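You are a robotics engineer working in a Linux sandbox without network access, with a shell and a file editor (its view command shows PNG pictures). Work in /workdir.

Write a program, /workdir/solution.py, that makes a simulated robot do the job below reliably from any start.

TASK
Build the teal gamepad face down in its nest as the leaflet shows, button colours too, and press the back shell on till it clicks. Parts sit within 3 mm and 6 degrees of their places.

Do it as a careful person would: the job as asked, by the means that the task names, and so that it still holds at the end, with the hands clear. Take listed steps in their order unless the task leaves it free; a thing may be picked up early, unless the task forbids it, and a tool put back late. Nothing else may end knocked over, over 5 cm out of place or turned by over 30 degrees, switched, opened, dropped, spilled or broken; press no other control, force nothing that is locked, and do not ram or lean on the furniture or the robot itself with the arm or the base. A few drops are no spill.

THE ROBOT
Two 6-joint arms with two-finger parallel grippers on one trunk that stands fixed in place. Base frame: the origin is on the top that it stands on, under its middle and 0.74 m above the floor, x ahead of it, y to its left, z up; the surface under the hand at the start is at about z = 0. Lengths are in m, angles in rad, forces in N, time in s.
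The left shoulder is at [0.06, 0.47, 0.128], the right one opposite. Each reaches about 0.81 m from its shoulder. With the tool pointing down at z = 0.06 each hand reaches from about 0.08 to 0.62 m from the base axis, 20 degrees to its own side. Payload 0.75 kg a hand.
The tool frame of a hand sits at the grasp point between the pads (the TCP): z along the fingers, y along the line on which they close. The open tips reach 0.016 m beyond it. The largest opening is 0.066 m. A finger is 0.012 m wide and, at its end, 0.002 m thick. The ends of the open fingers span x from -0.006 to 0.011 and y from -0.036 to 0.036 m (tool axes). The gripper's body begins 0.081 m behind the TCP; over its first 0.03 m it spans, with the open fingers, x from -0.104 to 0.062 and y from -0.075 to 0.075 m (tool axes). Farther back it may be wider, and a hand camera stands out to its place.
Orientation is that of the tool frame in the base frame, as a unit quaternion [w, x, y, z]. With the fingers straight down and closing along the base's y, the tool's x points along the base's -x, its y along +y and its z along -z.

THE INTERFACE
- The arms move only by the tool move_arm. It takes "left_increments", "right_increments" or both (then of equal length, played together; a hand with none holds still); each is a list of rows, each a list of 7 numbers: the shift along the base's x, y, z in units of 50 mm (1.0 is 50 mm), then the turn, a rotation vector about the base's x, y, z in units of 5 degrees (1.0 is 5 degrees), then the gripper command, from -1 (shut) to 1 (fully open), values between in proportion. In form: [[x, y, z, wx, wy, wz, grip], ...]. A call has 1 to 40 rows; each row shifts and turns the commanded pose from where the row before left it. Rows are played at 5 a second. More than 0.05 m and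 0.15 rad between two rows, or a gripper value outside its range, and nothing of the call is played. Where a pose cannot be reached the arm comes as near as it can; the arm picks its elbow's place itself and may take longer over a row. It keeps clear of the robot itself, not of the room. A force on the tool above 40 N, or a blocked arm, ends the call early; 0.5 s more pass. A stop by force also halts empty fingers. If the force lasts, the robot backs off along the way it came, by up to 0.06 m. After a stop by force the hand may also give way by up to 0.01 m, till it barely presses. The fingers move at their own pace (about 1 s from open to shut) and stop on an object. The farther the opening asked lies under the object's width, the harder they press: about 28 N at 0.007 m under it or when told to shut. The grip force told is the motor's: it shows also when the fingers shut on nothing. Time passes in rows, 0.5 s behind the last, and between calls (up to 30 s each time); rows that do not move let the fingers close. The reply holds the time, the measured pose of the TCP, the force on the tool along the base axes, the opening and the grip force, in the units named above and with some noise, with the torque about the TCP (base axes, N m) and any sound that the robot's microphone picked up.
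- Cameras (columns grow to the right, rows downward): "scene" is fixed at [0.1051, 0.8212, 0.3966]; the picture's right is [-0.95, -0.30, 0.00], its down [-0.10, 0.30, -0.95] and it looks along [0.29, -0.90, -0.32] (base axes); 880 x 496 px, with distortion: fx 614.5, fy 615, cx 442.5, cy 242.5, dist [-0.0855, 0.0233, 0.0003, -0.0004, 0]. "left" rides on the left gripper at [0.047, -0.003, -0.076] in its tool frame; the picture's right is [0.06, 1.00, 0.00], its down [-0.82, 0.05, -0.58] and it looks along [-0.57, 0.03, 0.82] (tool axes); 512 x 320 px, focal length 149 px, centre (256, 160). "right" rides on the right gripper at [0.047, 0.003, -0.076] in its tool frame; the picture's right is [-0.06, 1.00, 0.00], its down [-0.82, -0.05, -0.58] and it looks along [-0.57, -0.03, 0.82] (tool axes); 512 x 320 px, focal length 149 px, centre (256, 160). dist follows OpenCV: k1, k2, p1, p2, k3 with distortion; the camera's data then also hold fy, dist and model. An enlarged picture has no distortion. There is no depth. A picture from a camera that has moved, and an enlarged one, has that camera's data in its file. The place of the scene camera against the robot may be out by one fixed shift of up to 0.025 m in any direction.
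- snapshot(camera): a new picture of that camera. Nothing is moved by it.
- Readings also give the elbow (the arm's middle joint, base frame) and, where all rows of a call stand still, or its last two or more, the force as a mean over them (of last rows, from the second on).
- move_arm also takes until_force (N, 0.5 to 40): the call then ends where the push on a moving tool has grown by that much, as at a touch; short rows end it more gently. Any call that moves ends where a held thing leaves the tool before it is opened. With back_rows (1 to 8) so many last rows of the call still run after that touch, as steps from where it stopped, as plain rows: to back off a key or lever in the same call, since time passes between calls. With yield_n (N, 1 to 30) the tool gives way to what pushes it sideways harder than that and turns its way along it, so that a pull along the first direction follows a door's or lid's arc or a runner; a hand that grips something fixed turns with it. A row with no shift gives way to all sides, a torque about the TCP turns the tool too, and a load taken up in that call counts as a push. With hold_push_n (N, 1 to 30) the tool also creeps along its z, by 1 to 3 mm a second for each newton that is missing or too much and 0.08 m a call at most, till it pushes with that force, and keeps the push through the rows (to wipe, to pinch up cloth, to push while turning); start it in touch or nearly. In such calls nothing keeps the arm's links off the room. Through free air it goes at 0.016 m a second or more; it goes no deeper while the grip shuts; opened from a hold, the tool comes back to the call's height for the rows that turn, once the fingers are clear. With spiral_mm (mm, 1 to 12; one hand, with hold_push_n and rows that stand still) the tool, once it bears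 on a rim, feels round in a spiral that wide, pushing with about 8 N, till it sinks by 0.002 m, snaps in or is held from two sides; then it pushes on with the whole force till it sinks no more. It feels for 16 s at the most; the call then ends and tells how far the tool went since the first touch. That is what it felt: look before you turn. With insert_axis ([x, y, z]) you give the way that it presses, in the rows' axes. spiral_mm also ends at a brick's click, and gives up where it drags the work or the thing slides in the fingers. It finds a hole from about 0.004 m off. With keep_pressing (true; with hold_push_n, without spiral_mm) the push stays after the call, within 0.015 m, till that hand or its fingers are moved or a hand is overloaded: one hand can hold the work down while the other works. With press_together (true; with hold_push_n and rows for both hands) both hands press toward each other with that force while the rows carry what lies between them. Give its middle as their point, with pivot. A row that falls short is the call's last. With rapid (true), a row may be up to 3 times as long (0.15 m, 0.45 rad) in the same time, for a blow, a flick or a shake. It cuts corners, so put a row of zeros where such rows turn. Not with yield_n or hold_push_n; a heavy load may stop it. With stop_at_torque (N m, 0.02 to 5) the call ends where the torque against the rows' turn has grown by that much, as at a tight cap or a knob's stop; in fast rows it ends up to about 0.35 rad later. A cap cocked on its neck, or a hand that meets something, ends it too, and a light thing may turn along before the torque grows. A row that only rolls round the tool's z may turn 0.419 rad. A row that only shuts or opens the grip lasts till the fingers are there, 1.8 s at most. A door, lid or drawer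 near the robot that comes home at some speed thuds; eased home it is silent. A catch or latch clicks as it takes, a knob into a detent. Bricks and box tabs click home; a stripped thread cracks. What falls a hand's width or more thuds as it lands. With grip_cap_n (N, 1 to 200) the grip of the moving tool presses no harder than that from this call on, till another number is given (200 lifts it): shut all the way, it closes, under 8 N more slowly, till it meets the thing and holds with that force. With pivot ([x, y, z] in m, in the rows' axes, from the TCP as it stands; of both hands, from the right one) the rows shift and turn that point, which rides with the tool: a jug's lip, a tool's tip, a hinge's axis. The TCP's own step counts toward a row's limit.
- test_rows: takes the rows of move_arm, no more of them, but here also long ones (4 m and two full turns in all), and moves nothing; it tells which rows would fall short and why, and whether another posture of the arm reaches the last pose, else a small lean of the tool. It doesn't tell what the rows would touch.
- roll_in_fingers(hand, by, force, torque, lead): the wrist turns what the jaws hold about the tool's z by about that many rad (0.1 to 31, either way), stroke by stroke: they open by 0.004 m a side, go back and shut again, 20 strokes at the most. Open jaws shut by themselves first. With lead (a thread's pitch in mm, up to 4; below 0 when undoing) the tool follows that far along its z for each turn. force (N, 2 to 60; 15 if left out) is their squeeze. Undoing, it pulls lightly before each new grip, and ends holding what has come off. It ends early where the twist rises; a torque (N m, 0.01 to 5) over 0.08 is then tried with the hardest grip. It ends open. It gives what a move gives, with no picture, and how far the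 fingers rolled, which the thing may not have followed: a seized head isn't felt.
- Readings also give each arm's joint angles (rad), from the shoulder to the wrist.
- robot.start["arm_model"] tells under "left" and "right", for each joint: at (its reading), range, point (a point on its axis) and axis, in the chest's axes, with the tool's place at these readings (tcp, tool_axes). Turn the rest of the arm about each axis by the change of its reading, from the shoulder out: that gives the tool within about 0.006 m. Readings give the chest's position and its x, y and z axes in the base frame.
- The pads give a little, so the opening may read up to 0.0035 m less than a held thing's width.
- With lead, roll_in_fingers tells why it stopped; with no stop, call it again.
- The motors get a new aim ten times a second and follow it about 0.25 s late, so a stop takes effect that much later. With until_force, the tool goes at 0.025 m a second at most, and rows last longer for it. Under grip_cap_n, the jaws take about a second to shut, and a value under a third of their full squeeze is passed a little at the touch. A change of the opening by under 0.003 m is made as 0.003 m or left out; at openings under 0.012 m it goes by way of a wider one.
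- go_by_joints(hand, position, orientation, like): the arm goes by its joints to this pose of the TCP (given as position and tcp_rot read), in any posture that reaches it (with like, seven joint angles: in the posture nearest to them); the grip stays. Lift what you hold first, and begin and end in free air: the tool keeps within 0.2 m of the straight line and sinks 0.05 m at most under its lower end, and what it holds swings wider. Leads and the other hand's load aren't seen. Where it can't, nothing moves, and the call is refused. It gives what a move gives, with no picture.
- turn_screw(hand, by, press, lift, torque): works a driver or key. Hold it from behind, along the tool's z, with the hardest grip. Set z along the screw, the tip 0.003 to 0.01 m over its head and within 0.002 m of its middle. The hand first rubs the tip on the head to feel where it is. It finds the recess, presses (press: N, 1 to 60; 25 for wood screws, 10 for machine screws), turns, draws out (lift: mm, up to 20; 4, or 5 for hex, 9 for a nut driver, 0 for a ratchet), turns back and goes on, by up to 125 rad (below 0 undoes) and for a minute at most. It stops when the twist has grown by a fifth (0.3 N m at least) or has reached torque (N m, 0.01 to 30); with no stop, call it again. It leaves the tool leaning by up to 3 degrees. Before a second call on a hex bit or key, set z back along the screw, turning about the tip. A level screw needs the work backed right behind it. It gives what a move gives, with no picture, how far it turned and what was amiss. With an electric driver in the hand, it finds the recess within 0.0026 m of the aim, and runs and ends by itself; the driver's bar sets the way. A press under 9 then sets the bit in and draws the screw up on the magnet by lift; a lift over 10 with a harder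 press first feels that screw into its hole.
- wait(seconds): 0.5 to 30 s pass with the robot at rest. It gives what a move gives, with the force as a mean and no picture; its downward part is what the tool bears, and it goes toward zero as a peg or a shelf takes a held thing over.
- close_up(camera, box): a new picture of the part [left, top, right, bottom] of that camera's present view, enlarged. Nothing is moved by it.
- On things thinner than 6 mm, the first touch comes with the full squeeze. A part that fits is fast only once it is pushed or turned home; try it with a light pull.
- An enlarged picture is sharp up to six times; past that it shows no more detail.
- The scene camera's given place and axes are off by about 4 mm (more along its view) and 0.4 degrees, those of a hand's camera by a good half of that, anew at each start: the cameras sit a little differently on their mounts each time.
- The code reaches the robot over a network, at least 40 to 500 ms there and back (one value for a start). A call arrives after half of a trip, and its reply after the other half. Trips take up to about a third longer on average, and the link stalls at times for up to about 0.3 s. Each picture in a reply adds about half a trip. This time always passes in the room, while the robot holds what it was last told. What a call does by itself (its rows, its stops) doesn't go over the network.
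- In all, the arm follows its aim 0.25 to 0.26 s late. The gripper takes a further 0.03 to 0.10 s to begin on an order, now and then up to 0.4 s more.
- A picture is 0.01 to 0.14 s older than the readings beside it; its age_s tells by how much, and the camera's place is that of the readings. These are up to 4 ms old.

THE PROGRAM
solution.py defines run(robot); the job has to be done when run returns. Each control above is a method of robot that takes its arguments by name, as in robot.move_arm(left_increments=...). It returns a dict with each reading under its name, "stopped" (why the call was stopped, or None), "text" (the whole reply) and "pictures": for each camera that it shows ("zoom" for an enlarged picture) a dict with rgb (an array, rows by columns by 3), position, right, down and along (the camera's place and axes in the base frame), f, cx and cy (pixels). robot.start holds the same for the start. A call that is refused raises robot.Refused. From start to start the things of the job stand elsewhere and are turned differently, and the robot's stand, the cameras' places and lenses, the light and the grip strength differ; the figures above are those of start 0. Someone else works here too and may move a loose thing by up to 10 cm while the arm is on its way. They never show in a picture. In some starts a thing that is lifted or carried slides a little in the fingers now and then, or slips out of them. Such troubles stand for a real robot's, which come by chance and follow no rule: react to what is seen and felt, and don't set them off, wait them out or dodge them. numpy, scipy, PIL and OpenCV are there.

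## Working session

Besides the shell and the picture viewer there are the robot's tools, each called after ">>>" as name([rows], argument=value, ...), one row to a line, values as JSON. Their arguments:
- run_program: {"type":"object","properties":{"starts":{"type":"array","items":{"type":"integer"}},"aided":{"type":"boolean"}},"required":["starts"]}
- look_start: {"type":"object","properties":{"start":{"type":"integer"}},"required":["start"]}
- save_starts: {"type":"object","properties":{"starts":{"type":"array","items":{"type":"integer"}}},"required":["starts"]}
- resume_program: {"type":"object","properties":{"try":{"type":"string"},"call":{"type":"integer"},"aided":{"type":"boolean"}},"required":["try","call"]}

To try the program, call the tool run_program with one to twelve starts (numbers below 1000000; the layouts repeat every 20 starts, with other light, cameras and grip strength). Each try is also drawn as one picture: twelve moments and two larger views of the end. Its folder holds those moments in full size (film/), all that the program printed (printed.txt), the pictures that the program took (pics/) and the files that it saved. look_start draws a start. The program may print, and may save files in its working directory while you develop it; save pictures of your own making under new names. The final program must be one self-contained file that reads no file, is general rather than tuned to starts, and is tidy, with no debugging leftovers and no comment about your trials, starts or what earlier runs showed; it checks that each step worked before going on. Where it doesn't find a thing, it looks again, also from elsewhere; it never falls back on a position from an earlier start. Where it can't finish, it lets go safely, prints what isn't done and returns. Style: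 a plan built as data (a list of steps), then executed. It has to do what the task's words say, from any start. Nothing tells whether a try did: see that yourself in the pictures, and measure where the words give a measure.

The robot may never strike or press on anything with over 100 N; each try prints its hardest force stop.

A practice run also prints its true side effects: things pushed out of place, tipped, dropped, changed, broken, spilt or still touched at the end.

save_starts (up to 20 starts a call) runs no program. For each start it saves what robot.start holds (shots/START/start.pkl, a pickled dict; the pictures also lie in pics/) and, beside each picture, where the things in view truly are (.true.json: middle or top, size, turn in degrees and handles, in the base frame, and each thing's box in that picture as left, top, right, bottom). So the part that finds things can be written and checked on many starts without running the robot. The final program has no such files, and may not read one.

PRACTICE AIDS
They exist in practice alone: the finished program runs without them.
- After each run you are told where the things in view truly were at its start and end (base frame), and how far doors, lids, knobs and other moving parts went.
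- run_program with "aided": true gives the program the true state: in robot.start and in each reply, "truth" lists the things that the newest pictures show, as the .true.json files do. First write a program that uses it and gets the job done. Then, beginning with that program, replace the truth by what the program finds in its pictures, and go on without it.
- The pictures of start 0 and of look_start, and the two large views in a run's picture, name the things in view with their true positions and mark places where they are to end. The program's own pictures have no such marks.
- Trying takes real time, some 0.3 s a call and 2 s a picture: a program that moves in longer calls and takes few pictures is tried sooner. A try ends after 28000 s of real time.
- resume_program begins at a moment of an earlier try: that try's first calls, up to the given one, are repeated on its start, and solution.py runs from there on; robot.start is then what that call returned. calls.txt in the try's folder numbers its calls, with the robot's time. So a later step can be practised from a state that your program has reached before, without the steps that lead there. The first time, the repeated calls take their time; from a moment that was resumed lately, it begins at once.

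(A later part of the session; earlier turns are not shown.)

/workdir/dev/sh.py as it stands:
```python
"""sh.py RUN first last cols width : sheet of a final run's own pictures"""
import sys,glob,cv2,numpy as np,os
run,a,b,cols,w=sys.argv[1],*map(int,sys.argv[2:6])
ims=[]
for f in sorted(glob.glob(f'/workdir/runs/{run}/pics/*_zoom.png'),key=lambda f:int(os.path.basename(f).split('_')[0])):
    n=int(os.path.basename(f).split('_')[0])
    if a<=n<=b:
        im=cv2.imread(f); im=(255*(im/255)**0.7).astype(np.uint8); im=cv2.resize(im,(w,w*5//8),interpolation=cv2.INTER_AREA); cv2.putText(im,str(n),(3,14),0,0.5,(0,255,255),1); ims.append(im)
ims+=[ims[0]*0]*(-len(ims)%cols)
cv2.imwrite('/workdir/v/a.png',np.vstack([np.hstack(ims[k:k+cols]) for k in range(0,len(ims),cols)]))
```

>>> run_program(starts=[40010,41131,42252,43373,44494,45515,46636,47757,48878,49999])

```text
start 40010: the program ran to its end; ended at 1113 s after 587 calls; force stops 0; side effects: none; picture: runs/047_start40010/film.png
truly, at the start (base frame, m): red pad button middle [0.356, -0.135, 0.013], turned -173.0 degrees; yellow pad button middle [0.429, -0.013, 0.013], turned -35.0 degrees; blue pad button middle [0.405, 0.022, 0.013], turned 149.0 degrees; green pad button middle [0.37, -0.217, 0.013], turned -75.0 degrees; direction cross middle [0.354, 0.29, 0.008], turned 39.0 degrees; contact pad middle [0.305, 0.14, 0.016], turned -90.0 degrees; contact pad middle [0.305, 0.2, 0.016], turned -90.0 degrees; main board middle [0.446, -0.237, 0.022], turned -90.0 degrees; flat battery middle [0.345, -0.265, 0.011], turned -90.0 degrees; upright rumble motor middle [0.385, -0.176, 0.017], turned -102.0 degrees; upright rumble motor middle [0.21, -0.073, 0.013], turned 8.0 degrees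; teal back shell middle [0.416, 0.145, 0.015], turned -90.0 degrees; front shell middle [0.328, -0.05, 0.032], turned -90.0 degrees; grey work board middle [0.35, -0.05, 0.022], turned -90.0 degrees; teal gamepad leaflet middle [0.6, -0.007, 0.133], turned -91.0 degrees; blue jack plug middle [0.438, -0.476, 0.006], turned -90.0 degrees
truly, at the end (base frame, m): blue pad button middle [0.34, 0.0, 0.025], turned -124.0 degrees; green pad button middle [0.352, -0.013, 0.025], turned 5.0 degrees; direction cross middle [0.352, -0.096, 0.026], turned 0.0 degrees; contact pad middle [0.353, -0.097, 0.033], turned -147.0 degrees; contact pad middle [0.352, 0.0, 0.033], turned -40.0 degrees; main board middle [0.347, -0.049, 0.026], turned -90.0 degrees; flat battery middle [0.342, -0.049, 0.042], turned -90.0 degrees; upright rumble motor middle [0.302, -0.113, 0.038], turned -90.0 degrees; teal back shell middle [0.33, -0.048, 0.044], turned -90.0 degrees; yellow cloth middle [0.299, 0.501, 0.023], its own corners [[0.298, 0.508, 0.001], [0.269, 0.407, 0.001], [0.282, 0.477, 0.06], [0.32, 0.619, 0.001]], 22% lying open; blue jack plug middle [0.438, -0.476, 0.006], turned -90.0 degrees; blue patch lead middle [0.303, -0.578, 0.002]; yellow patch lead middle [0.328, -0.578, 0.002]; white patch lead middle [0.354, -0.578, 0.002]; yellow jack plug middle [0.466, -0.494, 0.006], turned -90.0 degrees; red patch lead middle [0.381, -0.578, 0.002]
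The leaflet shows: {'far': 'red', 'left': 'yellow', 'near': 'blue', 'right': 'green'}
The back shell has clicked home.

start 41131: the program ran to its end; ended at 1053 s after 570 calls; force stops 0; side effects: none; picture: runs/047_start41131/film.png
truly, at the start (base frame, m): red pad button middle [0.495, -0.147, 0.007], turned 149.0 degrees; yellow pad button middle [0.339, -0.215, 0.013], turned 143.0 degrees; blue pad button middle [0.396, -0.061, 0.013], turned -23.0 degrees; green pad button middle [0.375, -0.178, 0.013], turned 26.0 degrees; direction cross middle [0.374, 0.319, 0.008], turned 79.0 degrees; contact pad middle [0.305, 0.14, 0.016], turned -90.0 degrees; contact pad middle [0.305, 0.2, 0.016], turned -90.0 degrees; main board middle [0.43, -0.235, 0.022], turned -90.0 degrees; flat battery middle [0.428, -0.129, 0.011], turned -167.0 degrees; upright rumble motor middle [0.489, -0.082, 0.014], turned 111.0 degrees; upright rumble motor middle [0.237, -0.194, 0.017], turned -76.0 degrees; teal back shell middle [0.416, 0.145, 0.015], turned -90.0 degrees; front shell middle [0.328, -0.05, 0.032], turned -90.0 degrees; grey work board middle [0.35, -0.05, 0.022], turned -90.0 degrees; teal gamepad leaflet middle [0.615, -0.05, 0.133], turned -90.0 degrees; blue jack plug middle [0.438, -0.476, 0.006], turned -90.0 degrees
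truly, at the end (base frame, m): yellow pad button middle [0.354, 0.014, 0.025], turned -169.0 degrees; blue pad button middle [0.341, 0.001, 0.025], turned -11.0 degrees; green pad button middle [0.354, -0.013, 0.025], turned 100.0 degrees; direction cross middle [0.354, -0.096, 0.026], turned 0.0 degrees; contact pad middle [0.354, -0.096, 0.033], turned -165.0 degrees; contact pad middle [0.354, 0.0, 0.033], turned -106.0 degrees; main board middle [0.348, -0.048, 0.026], turned -90.0 degrees; flat battery middle [0.343, -0.048, 0.042], turned -90.0 degrees; teal back shell middle [0.332, -0.047, 0.044], turned -90.0 degrees; yellow cloth middle [0.299, 0.501, 0.023], its own corners [[0.298, 0.508, 0.001], [0.269, 0.407, 0.001], [0.282, 0.477, 0.06], [0.32, 0.619, 0.001]], 22% lying open; blue jack plug middle [0.438, -0.476, 0.006], turned -90.0 degrees; blue patch lead middle [0.303, -0.578, 0.002]; yellow patch lead middle [0.328, -0.578, 0.002]; white patch lead middle [0.354, -0.578, 0.002]; yellow jack plug middle [0.466, -0.494, 0.006], turned -90.0 degrees; red patch lead middle [0.381, -0.578, 0.002]
The leaflet shows: {'far': 'red', 'left': 'yellow', 'near': 'blue', 'right': 'green'}
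The back shell has clicked home.

start 42252: the program ran to its end; ended at 999 s after 565 calls; force stops 0; side effects: none; picture: runs/047_start42252/film.png
truly, at the start (base frame, m): red pad button middle [0.393, -0.027, 0.013], turned 6.0 degrees; yellow pad button middle [0.363, -0.15, 0.013], turned -146.0 degrees; blue pad button middle [0.475, -0.138, 0.013], turned 41.0 degrees; green pad button middle [0.491, -0.082, 0.006], turned -74.0 degrees; direction cross middle [0.234, 0.124, 0.014], turned 102.0 degrees; contact pad middle [0.305, 0.14, 0.016], turned -90.0 degrees; contact pad middle [0.305, 0.2, 0.016], turned -90.0 degrees; main board middle [0.43, -0.235, 0.022], turned -90.0 degrees; flat battery middle [0.345, -0.265, 0.011], turned -90.0 degrees; upright rumble motor middle [0.345, -0.185, 0.017], turned -90.0 degrees; upright rumble motor middle [0.247, -0.28, 0.017], turned -128.0 degrees; teal back shell middle [0.416, 0.145, 0.015], turned -90.0 degrees; front shell middle [0.328, -0.05, 0.032], turned -90.0 degrees; grey work board middle [0.35, -0.05, 0.022], turned -90.0 degrees; teal gamepad leaflet middle [0.614, -0.08, 0.133], turned -93.0 degrees; blue jack plug middle [0.438, -0.476, 0.006], turned -90.0 degrees
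truly, at the end (base frame, m): red pad button middle [0.366, 0.0, 0.025], turned -146.0 degrees; yellow pad button middle [0.353, 0.013, 0.025], turned -124.0 degrees; direction cross middle [0.353, -0.096, 0.026], turned 0.0 degrees; contact pad middle [0.353, -0.097, 0.033], turned -165.0 degrees; contact pad middle [0.353, 0.0, 0.033], turned -35.0 degrees; main board middle [0.347, -0.048, 0.026], turned -90.0 degrees; flat battery middle [0.342, -0.049, 0.042], turned -90.0 degrees; upright rumble motor middle [0.302, 0.017, 0.038], turned -92.0 degrees; teal back shell middle [0.331, -0.048, 0.044], turned -90.0 degrees; yellow cloth middle [0.299, 0.501, 0.023], its own corners [[0.298, 0.508, 0.001], [0.269, 0.407, 0.001], [0.282, 0.477, 0.06], [0.32, 0.619, 0.001]], 22% lying open; blue jack plug middle [0.438, -0.476, 0.006], turned -90.0 degrees; blue patch lead middle [0.303, -0.578, 0.002]; yellow patch lead middle [0.328, -0.578, 0.002]; white patch lead middle [0.354, -0.578, 0.002]; yellow jack plug middle [0.466, -0.494, 0.006], turned -90.0 degrees; red patch lead middle [0.381, -0.578, 0.002]
The leaflet shows: {'far': 'red', 'left': 'yellow', 'near': 'blue', 'right': 'green'}
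The back shell has clicked home.

start 43373: the program ran to its end; ended at 1175 s after 582 calls; force stops 0; side effects: none; picture: runs/047_start43373/film.png
truly, at the start (base frame, m): red pad button middle [0.425, -0.034, 0.013], turned 12.0 degrees; yellow pad button middle [0.449, 0.022, 0.006], turned 136.0 degrees; blue pad button middle [0.449, -0.088, 0.006], turned 91.0 degrees; green pad button middle [0.379, -0.048, 0.013], turned 118.0 degrees; direction cross middle [0.185, 0.189, 0.014], turned -19.0 degrees; contact pad middle [0.255, 0.24, 0.016], turned -90.0 degrees; contact pad middle [0.255, 0.3, 0.016], turned -90.0 degrees; main board middle [0.38, -0.135, 0.022], turned -90.0 degrees; flat battery middle [0.295, -0.165, 0.011], turned -90.0 degrees; upright rumble motor middle [0.295, -0.085, 0.017], turned -90.0 degrees; upright rumble motor middle [0.12, 0.029, 0.011], turned -102.0 degrees; teal back shell middle [0.366, 0.245, 0.015], turned -90.0 degrees; front shell middle [0.278, 0.05, 0.032], turned -90.0 degrees; grey work board middle [0.3, 0.05, 0.022], turned -90.0 degrees; teal gamepad leaflet middle [0.567, 0.071, 0.133], turned -89.0 degrees; blue jack plug middle [0.388, -0.376, 0.006], turned -90.0 degrees
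truly, at the end (base frame, m): green pad button middle [0.303, 0.082, 0.025], turned 91.0 degrees; direction cross middle [0.303, -0.001, 0.026], turned 90.0 degrees; contact pad middle [0.303, -0.001, 0.033], turned -43.0 degrees; contact pad middle [0.303, 0.095, 0.033], turned -104.0 degrees; main board middle [0.298, 0.047, 0.026], turned -91.0 degrees; flat battery middle [0.293, 0.047, 0.042], turned -91.0 degrees; upright rumble motor middle [0.253, -0.018, 0.038], turned -90.0 degrees; teal back shell middle [0.281, 0.046, 0.044], turned -90.0 degrees; blue patch lead middle [0.254, -0.478, 0.002]; yellow patch lead middle [0.279, -0.478, 0.002]; white patch lead middle [0.304, -0.478, 0.002]; blue jack plug middle [0.388, -0.376, 0.006], turned -90.0 degrees; red patch lead middle [0.331, -0.478, 0.002]; green patch lead middle [0.358, -0.478, 0.002]; yellow jack plug middle [0.416, -0.394, 0.006], turned -90.0 degrees; white jack plug middle [0.444, -0.412, 0.006], turned -90.0 degrees
The leaflet shows: {'far': 'red', 'left': 'yellow', 'near': 'blue', 'right': 'green'}
Trouble: the right arm was stopped in row 6 (right hand): the held thing left the tool.
The back shell has clicked home.

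start 44494: the program ran to its end; ended at 1243 s after 755 calls; force stops 0; side effects: none; picture: runs/047_start44494/film.png
truly, at the start (base frame, m): red pad button middle [0.282, 0.074, 0.013], turned -120.0 degrees; yellow pad button middle [0.366, -0.264, 0.013], turned -162.0 degrees; blue pad button middle [0.426, -0.037, 0.013], turned -79.0 degrees; green pad button middle [0.438, 0.023, 0.007], turned 44.0 degrees; direction cross middle [0.199, 0.172, 0.014], turned -34.0 degrees; contact pad middle [0.255, 0.14, 0.016], turned -90.0 degrees; contact pad middle [0.255, 0.2, 0.016], turned -90.0 degrees; main board middle [0.417, -0.267, 0.022], turned 91.0 degrees; flat battery middle [0.426, -0.13, 0.011], turned 19.0 degrees; upright rumble motor middle [0.319, -0.17, 0.017], turned -5.0 degrees; upright rumble motor middle [0.207, -0.199, 0.017], turned -57.0 degrees; teal back shell middle [0.366, 0.145, 0.015], turned -90.0 degrees; front shell middle [0.278, -0.05, 0.032], turned -90.0 degrees; grey work board middle [0.3, -0.05, 0.022], turned -90.0 degrees; teal gamepad leaflet middle [0.567, -0.038, 0.133], turned -91.0 degrees; yellow cloth middle [0.249, 0.501, 0.023], its own corners [[0.248, 0.508, 0.001], [0.219, 0.407, 0.001], [0.232, 0.477, 0.06], [0.27, 0.619, 0.001]], 22% lying open
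truly, at the end (base frame, m): red pad button middle [0.316, -0.001, 0.025], turned -56.0 degrees; blue pad button middle [0.291, -0.001, 0.025], turned -125.0 degrees; green pad button middle [0.303, -0.015, 0.025], turned 20.0 degrees; contact pad middle [0.303, -0.097, 0.033], turned -170.0 degrees; contact pad middle [0.303, -0.002, 0.033], turned -32.0 degrees; main board middle [0.297, -0.05, 0.026], turned -90.0 degrees; flat battery middle [0.292, -0.05, 0.042], turned -90.0 degrees; upright rumble motor middle [0.252, 0.015, 0.038], turned -90.0 degrees; teal back shell middle [0.281, -0.049, 0.044], turned -90.0 degrees; yellow cloth middle [0.249, 0.501, 0.023], its own corners [[0.248, 0.508, 0.001], [0.219, 0.407, 0.001], [0.232, 0.477, 0.06], [0.27, 0.619, 0.001]], 22% lying open; blue jack plug middle [0.388, -0.476, 0.006], turned -90.0 degrees; yellow jack plug middle [0.416, -0.494, 0.006], turned -90.0 degrees; blue patch lead middle [0.253, -0.578, 0.002]; yellow patch lead middle [0.278, -0.578, 0.002]; white patch lead middle [0.304, -0.578, 0.002]; red patch lead middle [0.331, -0.578, 0.002]
The leaflet shows: {'far': 'red', 'left': 'yellow', 'near': 'blue', 'right': 'green'}
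Trouble: the cross does not sit right.
Trouble: the battery does not sit right.
The back shell has clicked home.

start 45515: the program ran to its end; ended at 1884 s after 819 calls; force stops 0; side effects: none; picture: runs/047_start45515/film.png
truly, at the start (base frame, m): red pad button middle [0.445, -0.063, 0.007], turned 9.0 degrees; yellow pad button middle [0.445, 0.049, 0.007], turned -8.0 degrees; blue pad button middle [0.416, -0.192, 0.013], turned 56.0 degrees; green pad button middle [0.423, -0.019, 0.013], turned 36.0 degrees; direction cross middle [0.228, 0.04, 0.014], turned -180.0 degrees; contact pad middle [0.255, 0.09, 0.016], turned -90.0 degrees; contact pad middle [0.255, 0.15, 0.016], turned -90.0 degrees; main board middle [0.38, -0.285, 0.022], turned -90.0 degrees; flat battery middle [0.295, -0.287, 0.011], turned 170.0 degrees; upright rumble motor middle [0.45, -0.127, 0.011], turned 89.0 degrees; upright rumble motor middle [0.234, -0.262, 0.017], turned -139.0 degrees; teal back shell middle [0.366, 0.095, 0.015], turned -90.0 degrees; front shell middle [0.278, -0.1, 0.032], turned -90.0 degrees; grey work board middle [0.3, -0.1, 0.022], turned -90.0 degrees; teal gamepad leaflet middle [0.565, -0.1, 0.133], turned -90.0 degrees; yellow cloth middle [0.249, 0.452, 0.023], its own corners [[0.247, 0.458, 0.001], [0.219, 0.357, 0.001], [0.232, 0.427, 0.06], [0.27, 0.57, 0.001]], 22% lying open
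truly, at the end (base frame, m): yellow pad button middle [0.302, -0.038, 0.025], turned -56.0 degrees; blue pad button middle [0.289, -0.051, 0.025], turned 27.0 degrees; direction cross middle [0.303, -0.147, 0.026], turned 0.0 degrees; contact pad middle [0.302, -0.147, 0.033], turned -177.0 degrees; contact pad middle [0.302, -0.051, 0.033], turned -35.0 degrees; main board middle [0.296, -0.099, 0.026], turned -90.0 degrees; flat battery middle [0.292, -0.098, 0.042], turned -90.0 degrees; upright rumble motor middle [0.251, -0.164, 0.038], turned -91.0 degrees; teal back shell middle [0.28, -0.098, 0.044], turned -90.0 degrees; yellow cloth middle [0.249, 0.452, 0.023], its own corners [[0.247, 0.458, 0.001], [0.219, 0.357, 0.001], [0.232, 0.427, 0.06], [0.27, 0.57, 0.001]], 22% lying open; blue jack plug middle [0.388, -0.526, 0.006], turned -90.0 degrees; yellow jack plug middle [0.416, -0.544, 0.006], turned -90.0 degrees; front shell middle [0.28, -0.098, 0.032], turned -90.0 degrees; blue patch lead middle [0.254, -0.628, 0.002]; yellow patch lead middle [0.279, -0.628, 0.002]; white patch lead middle [0.304, -0.628, 0.002]
The leaflet shows: {'far': 'red', 'left': 'yellow', 'near': 'blue', 'right': 'green'}
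Trouble: the cross does not go into its place.
Trouble: the right arm was stopped in row 5 (right hand): the held thing left the tool.
The back shell has clicked home.

start 46636: the program ran to its end; ended at 907 s after 540 calls; force stops 0; side effects: none; picture: runs/047_start46636/film.png
truly, at the start (base frame, m): red pad button middle [0.384, -0.284, 0.013], turned 102.0 degrees; yellow pad button middle [0.454, -0.033, 0.013], turned 97.0 degrees; blue pad button middle [0.383, -0.318, 0.013], turned -87.0 degrees; green pad button middle [0.498, -0.297, 0.006], turned -96.0 degrees; direction cross middle [0.233, 0.001, 0.014], turned -39.0 degrees; contact pad middle [0.305, 0.09, 0.016], turned -90.0 degrees; contact pad middle [0.305, 0.15, 0.016], turned -90.0 degrees; main board middle [0.43, -0.285, 0.022], turned -90.0 degrees; flat battery middle [0.345, -0.315, 0.011], turned -90.0 degrees; upright rumble motor middle [0.453, -0.104, 0.017], turned -34.0 degrees; upright rumble motor middle [0.233, -0.204, 0.017], turned 126.0 degrees; teal back shell middle [0.416, 0.095, 0.015], turned -90.0 degrees; front shell middle [0.328, -0.1, 0.032], turned -90.0 degrees; grey work board middle [0.35, -0.1, 0.022], turned -90.0 degrees; blue jack plug middle [0.438, -0.526, 0.006], turned -90.0 degrees; yellow jack plug middle [0.466, -0.544, 0.006], turned -90.0 degrees
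truly, at the end (base frame, m): red pad button middle [0.366, -0.05, 0.025], turned 107.0 degrees; yellow pad button middle [0.353, -0.037, 0.025], turned 146.0 degrees; blue pad button middle [0.34, -0.05, 0.025], turned -87.0 degrees; direction cross middle [0.353, -0.146, 0.026], turned -90.0 degrees; contact pad middle [0.353, -0.146, 0.033], turned -145.0 degrees; contact pad middle [0.353, -0.05, 0.033], turned -47.0 degrees; flat battery middle [0.342, -0.098, 0.042], turned -90.0 degrees; upright rumble motor middle [0.302, -0.033, 0.038], turned -88.0 degrees; upright rumble motor middle [0.302, -0.163, 0.038], turned -91.0 degrees; teal back shell middle [0.331, -0.098, 0.044], turned -90.0 degrees; yellow cloth middle [0.299, 0.452, 0.023], its own corners [[0.297, 0.458, 0.001], [0.269, 0.357, 0.001], [0.282, 0.427, 0.06], [0.32, 0.57, 0.001]], 22% lying open; blue jack plug middle [0.438, -0.526, 0.006], turned -90.0 degrees; blue patch lead middle [0.304, -0.628, 0.002]; yellow patch lead middle [0.329, -0.628, 0.002]; front shell middle [0.331, -0.098, 0.032], turned -90.0 degrees; yellow jack plug middle [0.466, -0.544, 0.006], turned -90.0 degrees
The leaflet shows: {'far': 'red', 'left': 'yellow', 'near': 'blue', 'right': 'green'}
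The back shell has clicked home.

start 47757: the program ran to its end; ended at 923 s after 504 calls; force stops 0; side effects: none; picture: runs/047_start47757/film.png
truly, at the start (base frame, m): red pad button middle [0.495, 0.023, 0.007], turned -41.0 degrees; yellow pad button middle [0.383, -0.173, 0.013], turned 50.0 degrees; blue pad button middle [0.49, -0.045, 0.007], turned -126.0 degrees; green pad button middle [0.413, -0.061, 0.013], turned 102.0 degrees; direction cross middle [0.252, 0.13, 0.014], turned 0.0 degrees; contact pad middle [0.305, 0.09, 0.016], turned -90.0 degrees; contact pad middle [0.305, 0.15, 0.016], turned -90.0 degrees; main board middle [0.43, -0.285, 0.022], turned -90.0 degrees; flat battery middle [0.347, -0.243, 0.011], turned -96.0 degrees; upright rumble motor middle [0.49, -0.296, 0.013], turned 135.0 degrees; upright rumble motor middle [0.325, -0.341, 0.017], turned 35.0 degrees; teal back shell middle [0.416, 0.095, 0.015], turned -90.0 degrees; front shell middle [0.328, -0.1, 0.032], turned -90.0 degrees; grey work board middle [0.35, -0.1, 0.022], turned -90.0 degrees; teal gamepad leaflet middle [0.615, -0.1, 0.133], turned -90.0 degrees; yellow cloth middle [0.299, 0.451, 0.023], its own corners [[0.298, 0.458, 0.001], [0.269, 0.357, 0.001], [0.282, 0.427, 0.06], [0.32, 0.569, 0.001]], 22% lying open
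truly, at the end (base frame, m): red pad button middle [0.366, -0.05, 0.025], turned -11.0 degrees; yellow pad button middle [0.353, -0.037, 0.025], turned -11.0 degrees; green pad button middle [0.353, -0.063, 0.025], turned -169.0 degrees; direction cross middle [0.353, -0.146, 0.026], turned -90.0 degrees; contact pad middle [0.353, -0.147, 0.033], turned -151.0 degrees; contact pad middle [0.354, -0.051, 0.033], turned -112.0 degrees; main board middle [0.348, -0.098, 0.026], turned -90.0 degrees; flat battery middle [0.343, -0.099, 0.042], turned -90.0 degrees; upright rumble motor middle [0.303, -0.033, 0.038], turned -92.0 degrees; teal back shell middle [0.331, -0.098, 0.044], turned -90.0 degrees; yellow cloth middle [0.299, 0.451, 0.023], its own corners [[0.298, 0.458, 0.001], [0.269, 0.357, 0.001], [0.282, 0.427, 0.06], [0.32, 0.569, 0.001]], 22% lying open; blue jack plug middle [0.438, -0.526, 0.006], turned -90.0 degrees; front shell middle [0.331, -0.098, 0.032], turned -90.0 degrees; blue patch lead middle [0.303, -0.628, 0.002]; yellow jack plug middle [0.466, -0.544, 0.006], turned -90.0 degrees; yellow patch lead middle [0.328, -0.628, 0.002]
The leaflet shows: {'far': 'red', 'left': 'yellow', 'near': 'blue', 'right': 'green'}
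The back shell has clicked home.

start 48878: the program ran to its end; ended at 917 s after 516 calls; force stops 0; side effects: none; picture: runs/047_start48878/film.png
truly, at the start (base frame, m): red pad button middle [0.491, -0.119, 0.007], turned -11.0 degrees; yellow pad button middle [0.432, -0.068, 0.013], turned -150.0 degrees; blue pad button middle [0.478, -0.157, 0.013], turned -131.0 degrees; green pad button middle [0.38, -0.13, 0.013], turned -6.0 degrees; direction cross middle [0.247, 0.133, 0.014], turned 42.0 degrees; contact pad middle [0.305, 0.14, 0.016], turned -90.0 degrees; contact pad middle [0.305, 0.2, 0.016], turned -90.0 degrees; main board middle [0.43, -0.235, 0.022], turned -90.0 degrees; flat battery middle [0.345, -0.265, 0.011], turned -90.0 degrees; upright rumble motor middle [0.345, -0.185, 0.017], turned -90.0 degrees; upright rumble motor middle [0.254, -0.165, 0.017], turned 35.0 degrees; teal back shell middle [0.416, 0.145, 0.015], turned -90.0 degrees; front shell middle [0.328, -0.05, 0.032], turned -90.0 degrees; grey work board middle [0.35, -0.05, 0.022], turned -90.0 degrees; teal gamepad leaflet middle [0.621, -0.101, 0.133], turned -91.0 degrees; blue jack plug middle [0.438, -0.476, 0.006], turned -90.0 degrees
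truly, at the end (base frame, m): green pad button middle [0.353, -0.014, 0.025], turned -35.0 degrees; direction cross middle [0.352, -0.097, 0.026], turned -90.0 degrees; contact pad middle [0.352, -0.097, 0.033], turned 156.0 degrees; contact pad middle [0.352, -0.001, 0.033], turned -50.0 degrees; main board middle [0.347, -0.049, 0.026], turned -90.0 degrees; flat battery middle [0.342, -0.049, 0.042], turned -90.0 degrees; upright rumble motor middle [0.302, -0.114, 0.038], turned -91.0 degrees; upright rumble motor middle [0.302, 0.016, 0.038], turned -92.0 degrees; teal back shell middle [0.33, -0.048, 0.044], turned -90.0 degrees; yellow cloth middle [0.299, 0.501, 0.023], its own corners [[0.298, 0.508, 0.001], [0.269, 0.407, 0.001], [0.282, 0.477, 0.06], [0.32, 0.619, 0.001]], 22% lying open; blue jack plug middle [0.438, -0.476, 0.006], turned -90.0 degrees; blue patch lead middle [0.303, -0.578, 0.002]; yellow patch lead middle [0.328, -0.578, 0.002]; white patch lead middle [0.354, -0.578, 0.002]; yellow jack plug middle [0.466, -0.494, 0.006], turned -90.0 degrees; red patch lead middle [0.381, -0.578, 0.002]
The leaflet shows: {'far': 'red', 'left': 'yellow', 'near': 'blue', 'right': 'green'}
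Trouble: the fingers missed the right pad.
The back shell has clicked home.

start 49999: the program ran to its end; ended at 1024 s after 536 calls; force stops 0; side effects: none; picture: runs/047_start49999/film.png
truly, at the start (base frame, m): red pad button middle [0.442, -0.199, 0.007], turned 9.0 degrees; yellow pad button middle [0.36, -0.065, 0.013], turned -37.0 degrees; blue pad button middle [0.325, -0.24, 0.013], turned 125.0 degrees; green pad button middle [0.287, -0.002, 0.013], turned -172.0 degrees; direction cross middle [0.227, 0.199, 0.014], turned 21.0 degrees; contact pad middle [0.255, 0.09, 0.016], turned -90.0 degrees; contact pad middle [0.255, 0.15, 0.016], turned -90.0 degrees; main board middle [0.38, -0.285, 0.022], turned -90.0 degrees; flat battery middle [0.295, -0.315, 0.011], turned -90.0 degrees; upright rumble motor middle [0.427, -0.099, 0.017], turned -74.0 degrees; upright rumble motor middle [0.179, -0.225, 0.017], turned 118.0 degrees; teal back shell middle [0.366, 0.095, 0.015], turned -90.0 degrees; front shell middle [0.278, -0.1, 0.032], turned -90.0 degrees; grey work board middle [0.3, -0.1, 0.022], turned -90.0 degrees; teal gamepad leaflet middle [0.563, -0.119, 0.133], turned -90.0 degrees; blue jack plug middle [0.388, -0.526, 0.006], turned -90.0 degrees
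truly, at the end (base frame, m): red pad button middle [0.315, -0.051, 0.025], turned -56.0 degrees; yellow pad button middle [0.302, -0.038, 0.025], turned -146.0 degrees; blue pad button middle [0.289, -0.051, 0.025], turned 112.0 degrees; green pad button middle [0.303, -0.064, 0.025], turned -139.0 degrees; direction cross middle [0.302, -0.147, 0.026], turned -90.0 degrees; contact pad middle [0.302, -0.147, 0.033], turned -164.0 degrees; contact pad middle [0.302, -0.051, 0.033], turned -35.0 degrees; main board middle [0.296, -0.099, 0.026], turned -90.0 degrees; flat battery middle [0.291, -0.099, 0.042], turned -90.0 degrees; upright rumble motor middle [0.251, -0.034, 0.038], turned -88.0 degrees; teal back shell middle [0.28, -0.098, 0.044], turned -90.0 degrees; yellow cloth middle [0.249, 0.451, 0.023], its own corners [[0.248, 0.458, 0.001], [0.219, 0.357, 0.001], [0.232, 0.427, 0.06], [0.27, 0.569, 0.001]], 22% lying open; blue jack plug middle [0.388, -0.526, 0.006], turned -90.0 degrees; yellow jack plug middle [0.416, -0.544, 0.006], turned -90.0 degrees; front shell middle [0.28, -0.098, 0.032], turned -90.0 degrees; blue patch lead middle [0.253, -0.628, 0.002]
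The leaflet shows: {'far': 'red', 'left': 'yellow', 'near': 'blue', 'right': 'green'}
Trouble: the right arm was stopped in row 5 (right hand): the held thing left the tool.
Trouble: the main board is no longer where it was.
The back shell has clicked home.
```

```bash
cd /workdir; cat dev/hid.py; cmp solution.py runs/047_start40010/solution.py && cp solution.py dev/solution_047.py; python3 dev/hid.py 6 047_start40010 047_start41131 047_start42252 047_start43373 047_start44494
```

```text
import sys,glob,cv2,numpy as np,os
rows=[]
for run in sys.argv[2:]:
    ns=sorted(int(os.path.basename(f).split('_')[0]) for f in glob.glob(f'/workdir/runs/{run}/pics/*_zoom.png'))
    firsts=[n for n in ns if n+1 in ns and n-1 not in ns][-int(sys.argv[1]):]
    ims=[]
    for n in firsts:
        im=cv2.imread(f'/workdir/runs/{run}/pics/{n:03d}_zoom.png'); im=(255*(im/255)**0.7).astype(np.uint8)
        im=cv2.resize(im,(320,200),interpolation=cv2.INTER_AREA); cv2.putText(im,f'{run[9:]}:{n}',(3,14),0,0.5,(0,255,255),1); ims.append(im)
    rows.append(np.hstack(ims))
cv2.imwrite('/workdir/v/a.png',np.vstack(rows))
```

View /workdir/v/a.png

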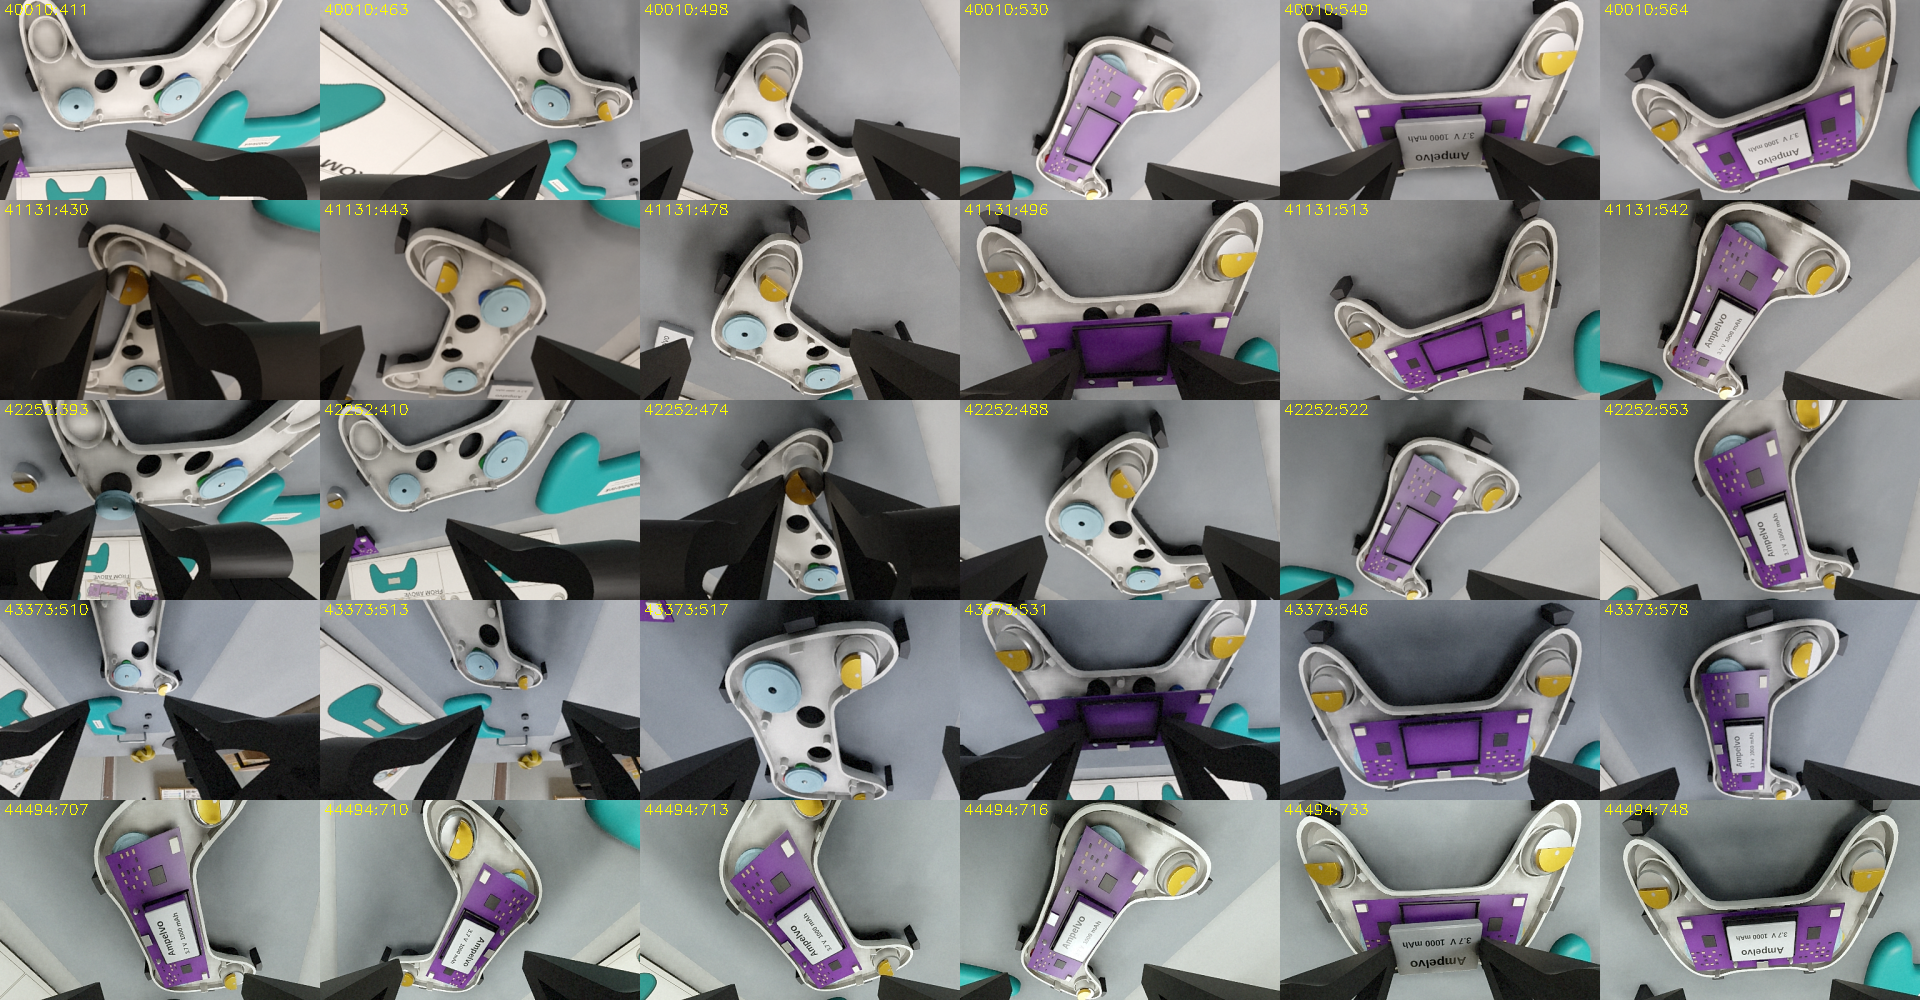

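```bash
cd /workdir; python3 dev/hid.py 6 047_start45515 047_start46636 047_start47757 047_start48878 047_start49999; cp v/a.png v/b.png; cat > dev/hid2.py <<'EOF'
"""for each run: the shell views (first of a pair) taken just before the first pad is carried"""
import sys,glob,cv2,numpy as np,os
ims=[]
for run in sys.argv[1:]:
    ns=sorted(int(os.path.basename(f).split('_')[0]) for f in glob.glob(f'/workdir/runs/{run}/pics/*_zoom.png'))
    firsts=[n for n in ns if n+1 in ns and n-1 not in ns and n>90]
    best=None
    for n in firsts:
        im=cv2.imread(f'/workdir/runs/{run}/pics/{n:03d}_zoom.png'); h=cv2.cvtColor(im,cv2.COLOR_BGR2HSV).astype(int)
        H,S,V=h[...,0],h[...,1],h[...,2]
        c=[((S>120)&(V>35)&m).sum() for m in ((H<7)|(H>172),(H>17)&(H<32),(H>104)&(H<125),(H>50)&(H<80))]
        if best is None or min(c)>best[0]: best=(min(c),n,im)
    _,n,im=best; im=(255*(im/255)**0.7).astype(np.uint8); im=cv2.resize(im,(480,300),interpolation=cv2.INTER_AREA); cv2.putText(im,f'{run[9:]}:{n}',(3,14),0,0.5,(0,255,255),1); ims.append(im)
ims+=[ims[0]*0]*(-len(ims)%4)
cv2.imwrite('/workdir/v/a.png',np.vstack([np.hstack(ims[k:k+4]) for k in range(0,len(ims),4)]))
EOF
python3 dev/hid2.py $(cd runs; ls -d 047_*)
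```

```text
(no output)
```

View /workdir/v/b.png

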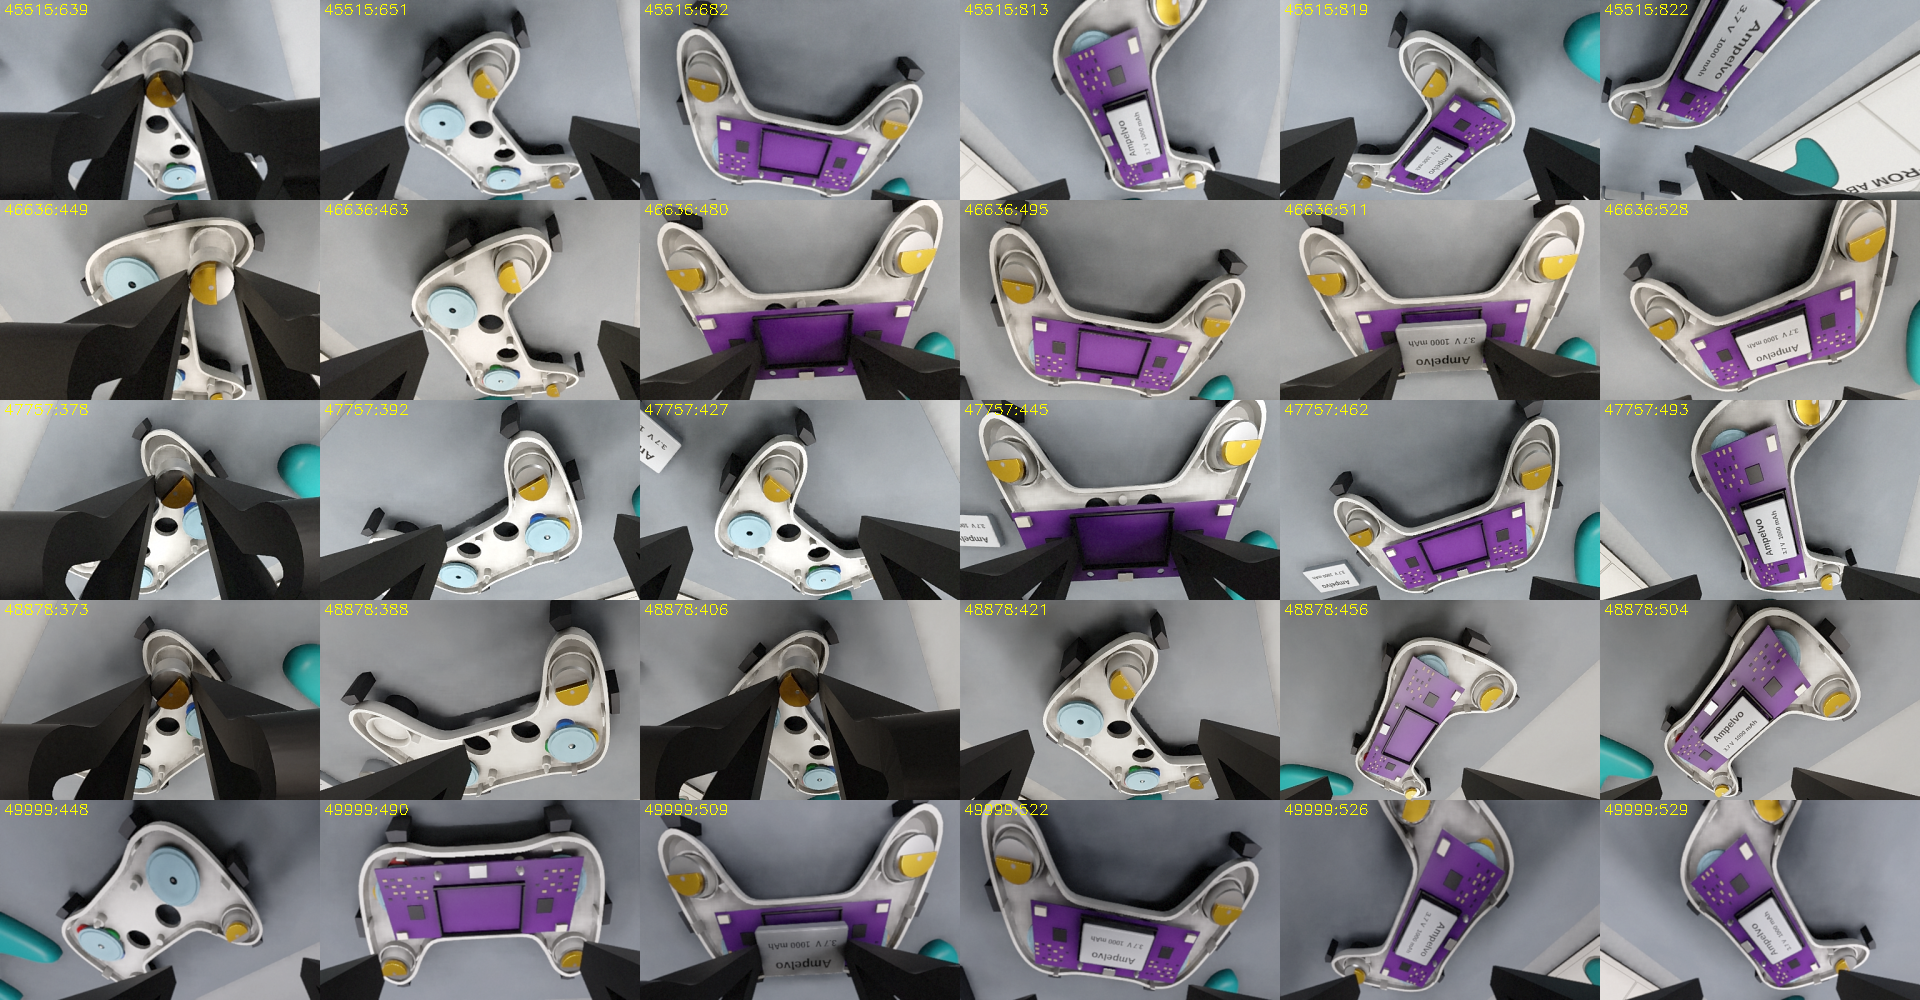

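View /workdir/v/a.png

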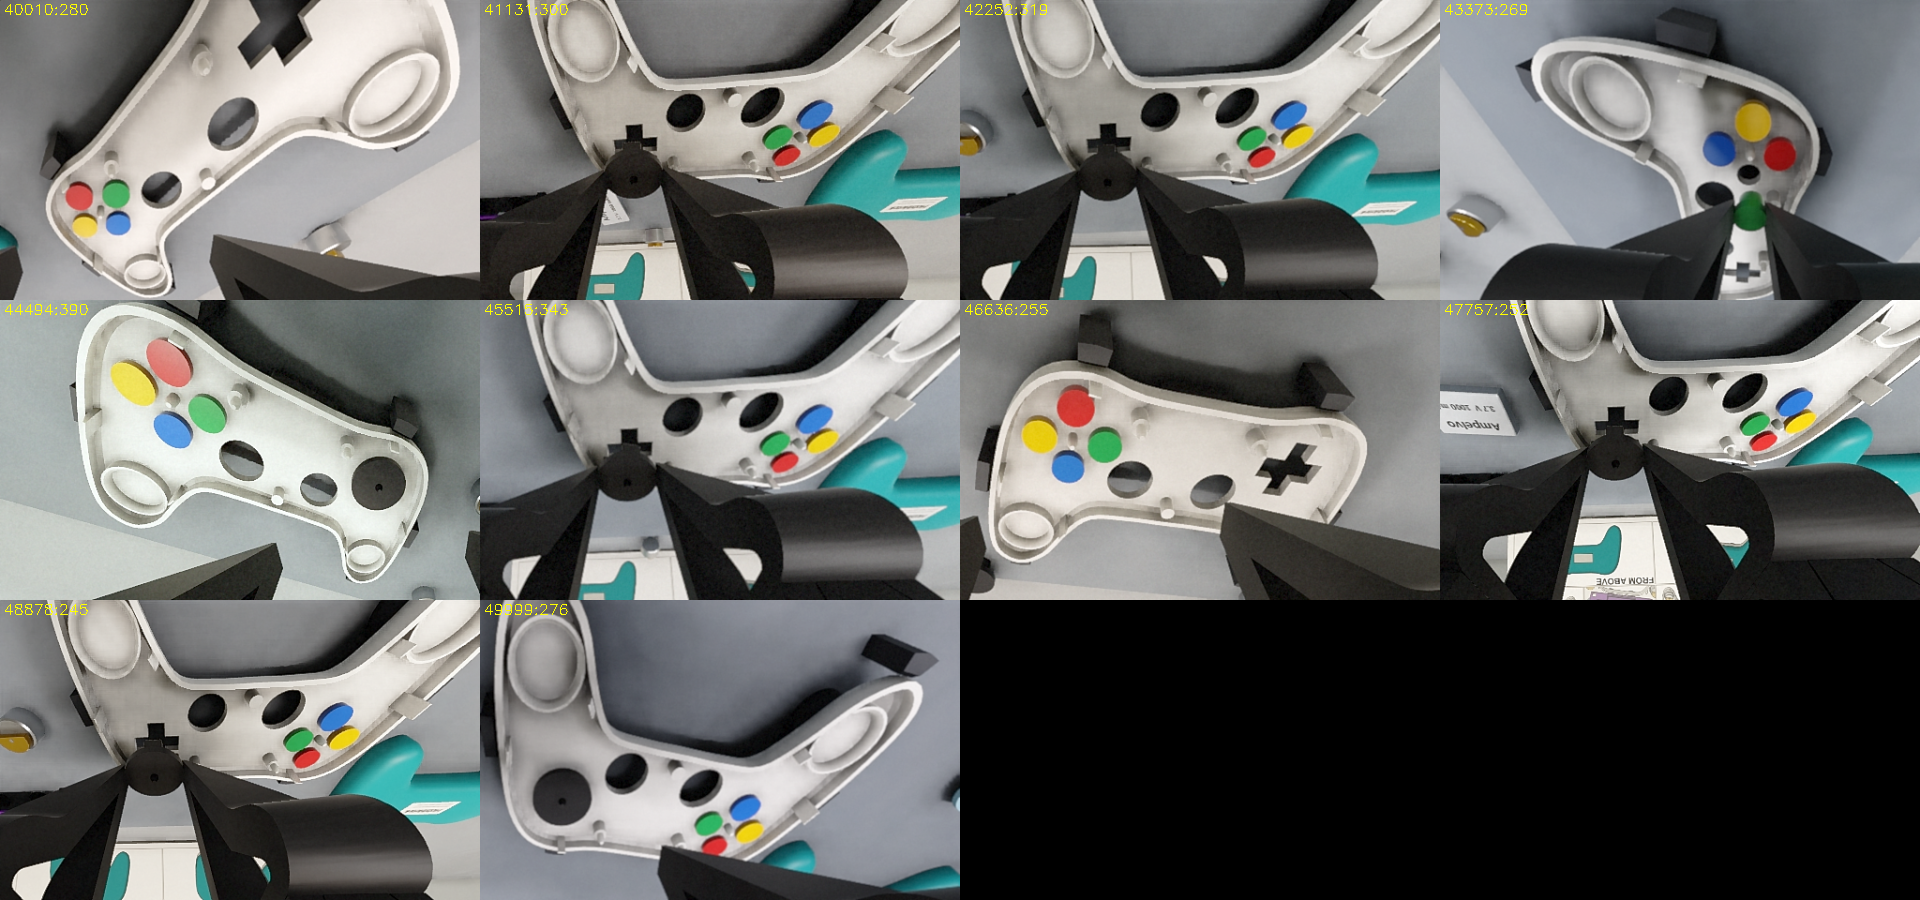

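```bash
cd /workdir; for s in 43373 45515 49999; do echo "## $s"; grep -n -i "left the tool\|thud" runs/047_start$s/calls.txt | cut -c1-200 | head -5; done; grep -il "thud" runs/047_*/calls.txt; head -3 runs/047_start43373/calls.txt | cut -c1-200; for s in 43373:470:512 45515:682:730 49999:448:490; do IFS=: read r a b <<<$s; ls runs/047_start$r/pics | grep zoom.png | awk -F_ -v a=$a -v b=$b '$1>=a && $1<=b{printf "%s ",$1}'; echo; done
```

```text
## 43373
## 45515
## 49999
1 3.5 s move_arm
2 6.0 s move_arm
3 6.3 s close_up
482 483 485 488 500 502 504 506 508 510 511 
682 683 685 688 699 702 715 718 730 
448 449 453 455 457 459 461 464 475 478 490 
```

```bash
cd /workdir; python3 - <<'EOF'
import cv2,numpy as np
rows=[]
for r,ns in (('43373',(485,488,500,502,504)),('45515',(688,699,702,715,718)),('49999',(461,464,475,478,490))):
    ims=[]
    for n in ns:
        im=cv2.imread(f'/workdir/runs/047_start{r}/pics/{n:03d}_zoom.png'); im=(255*(im/255)**0.7).astype(np.uint8)
        im=cv2.resize(im,(352,220),interpolation=cv2.INTER_AREA); cv2.putText(im,f'{r}:{n}',(3,14),0,0.5,(0,255,255),1); ims.append(im)
    rows.append(np.hstack(ims))
cv2.imwrite('v/a.png',np.vstack(rows))
EOF
cd dev; python3 sh.py 047_start45515 730 812 6 290; cp ../v/a.png ../v/b.png; cd ..; python3 - <<'EOF'
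import cv2,numpy as np
rows=[]
for r,ns in (('43373',(485,488,500,502,504)),('49999',(455,459,461,464,478))):
    ims=[]
    for n in ns:
        im=cv2.imread(f'/workdir/runs/047_start{r}/pics/{n:03d}_zoom.png'); im=(255*(im/255)**0.7).astype(np.uint8)
        im=cv2.resize(im,(352,220),interpolation=cv2.INTER_AREA); cv2.putText(im,f'{r}:{n}',(3,14),0,0.5,(0,255,255),1); ims.append(im)
    rows.append(np.hstack(ims))
cv2.imwrite('v/a.png',np.vstack(rows))
EOF
cmp solution.py runs/047_start49999/solution.py && echo same
```

```text
same
```

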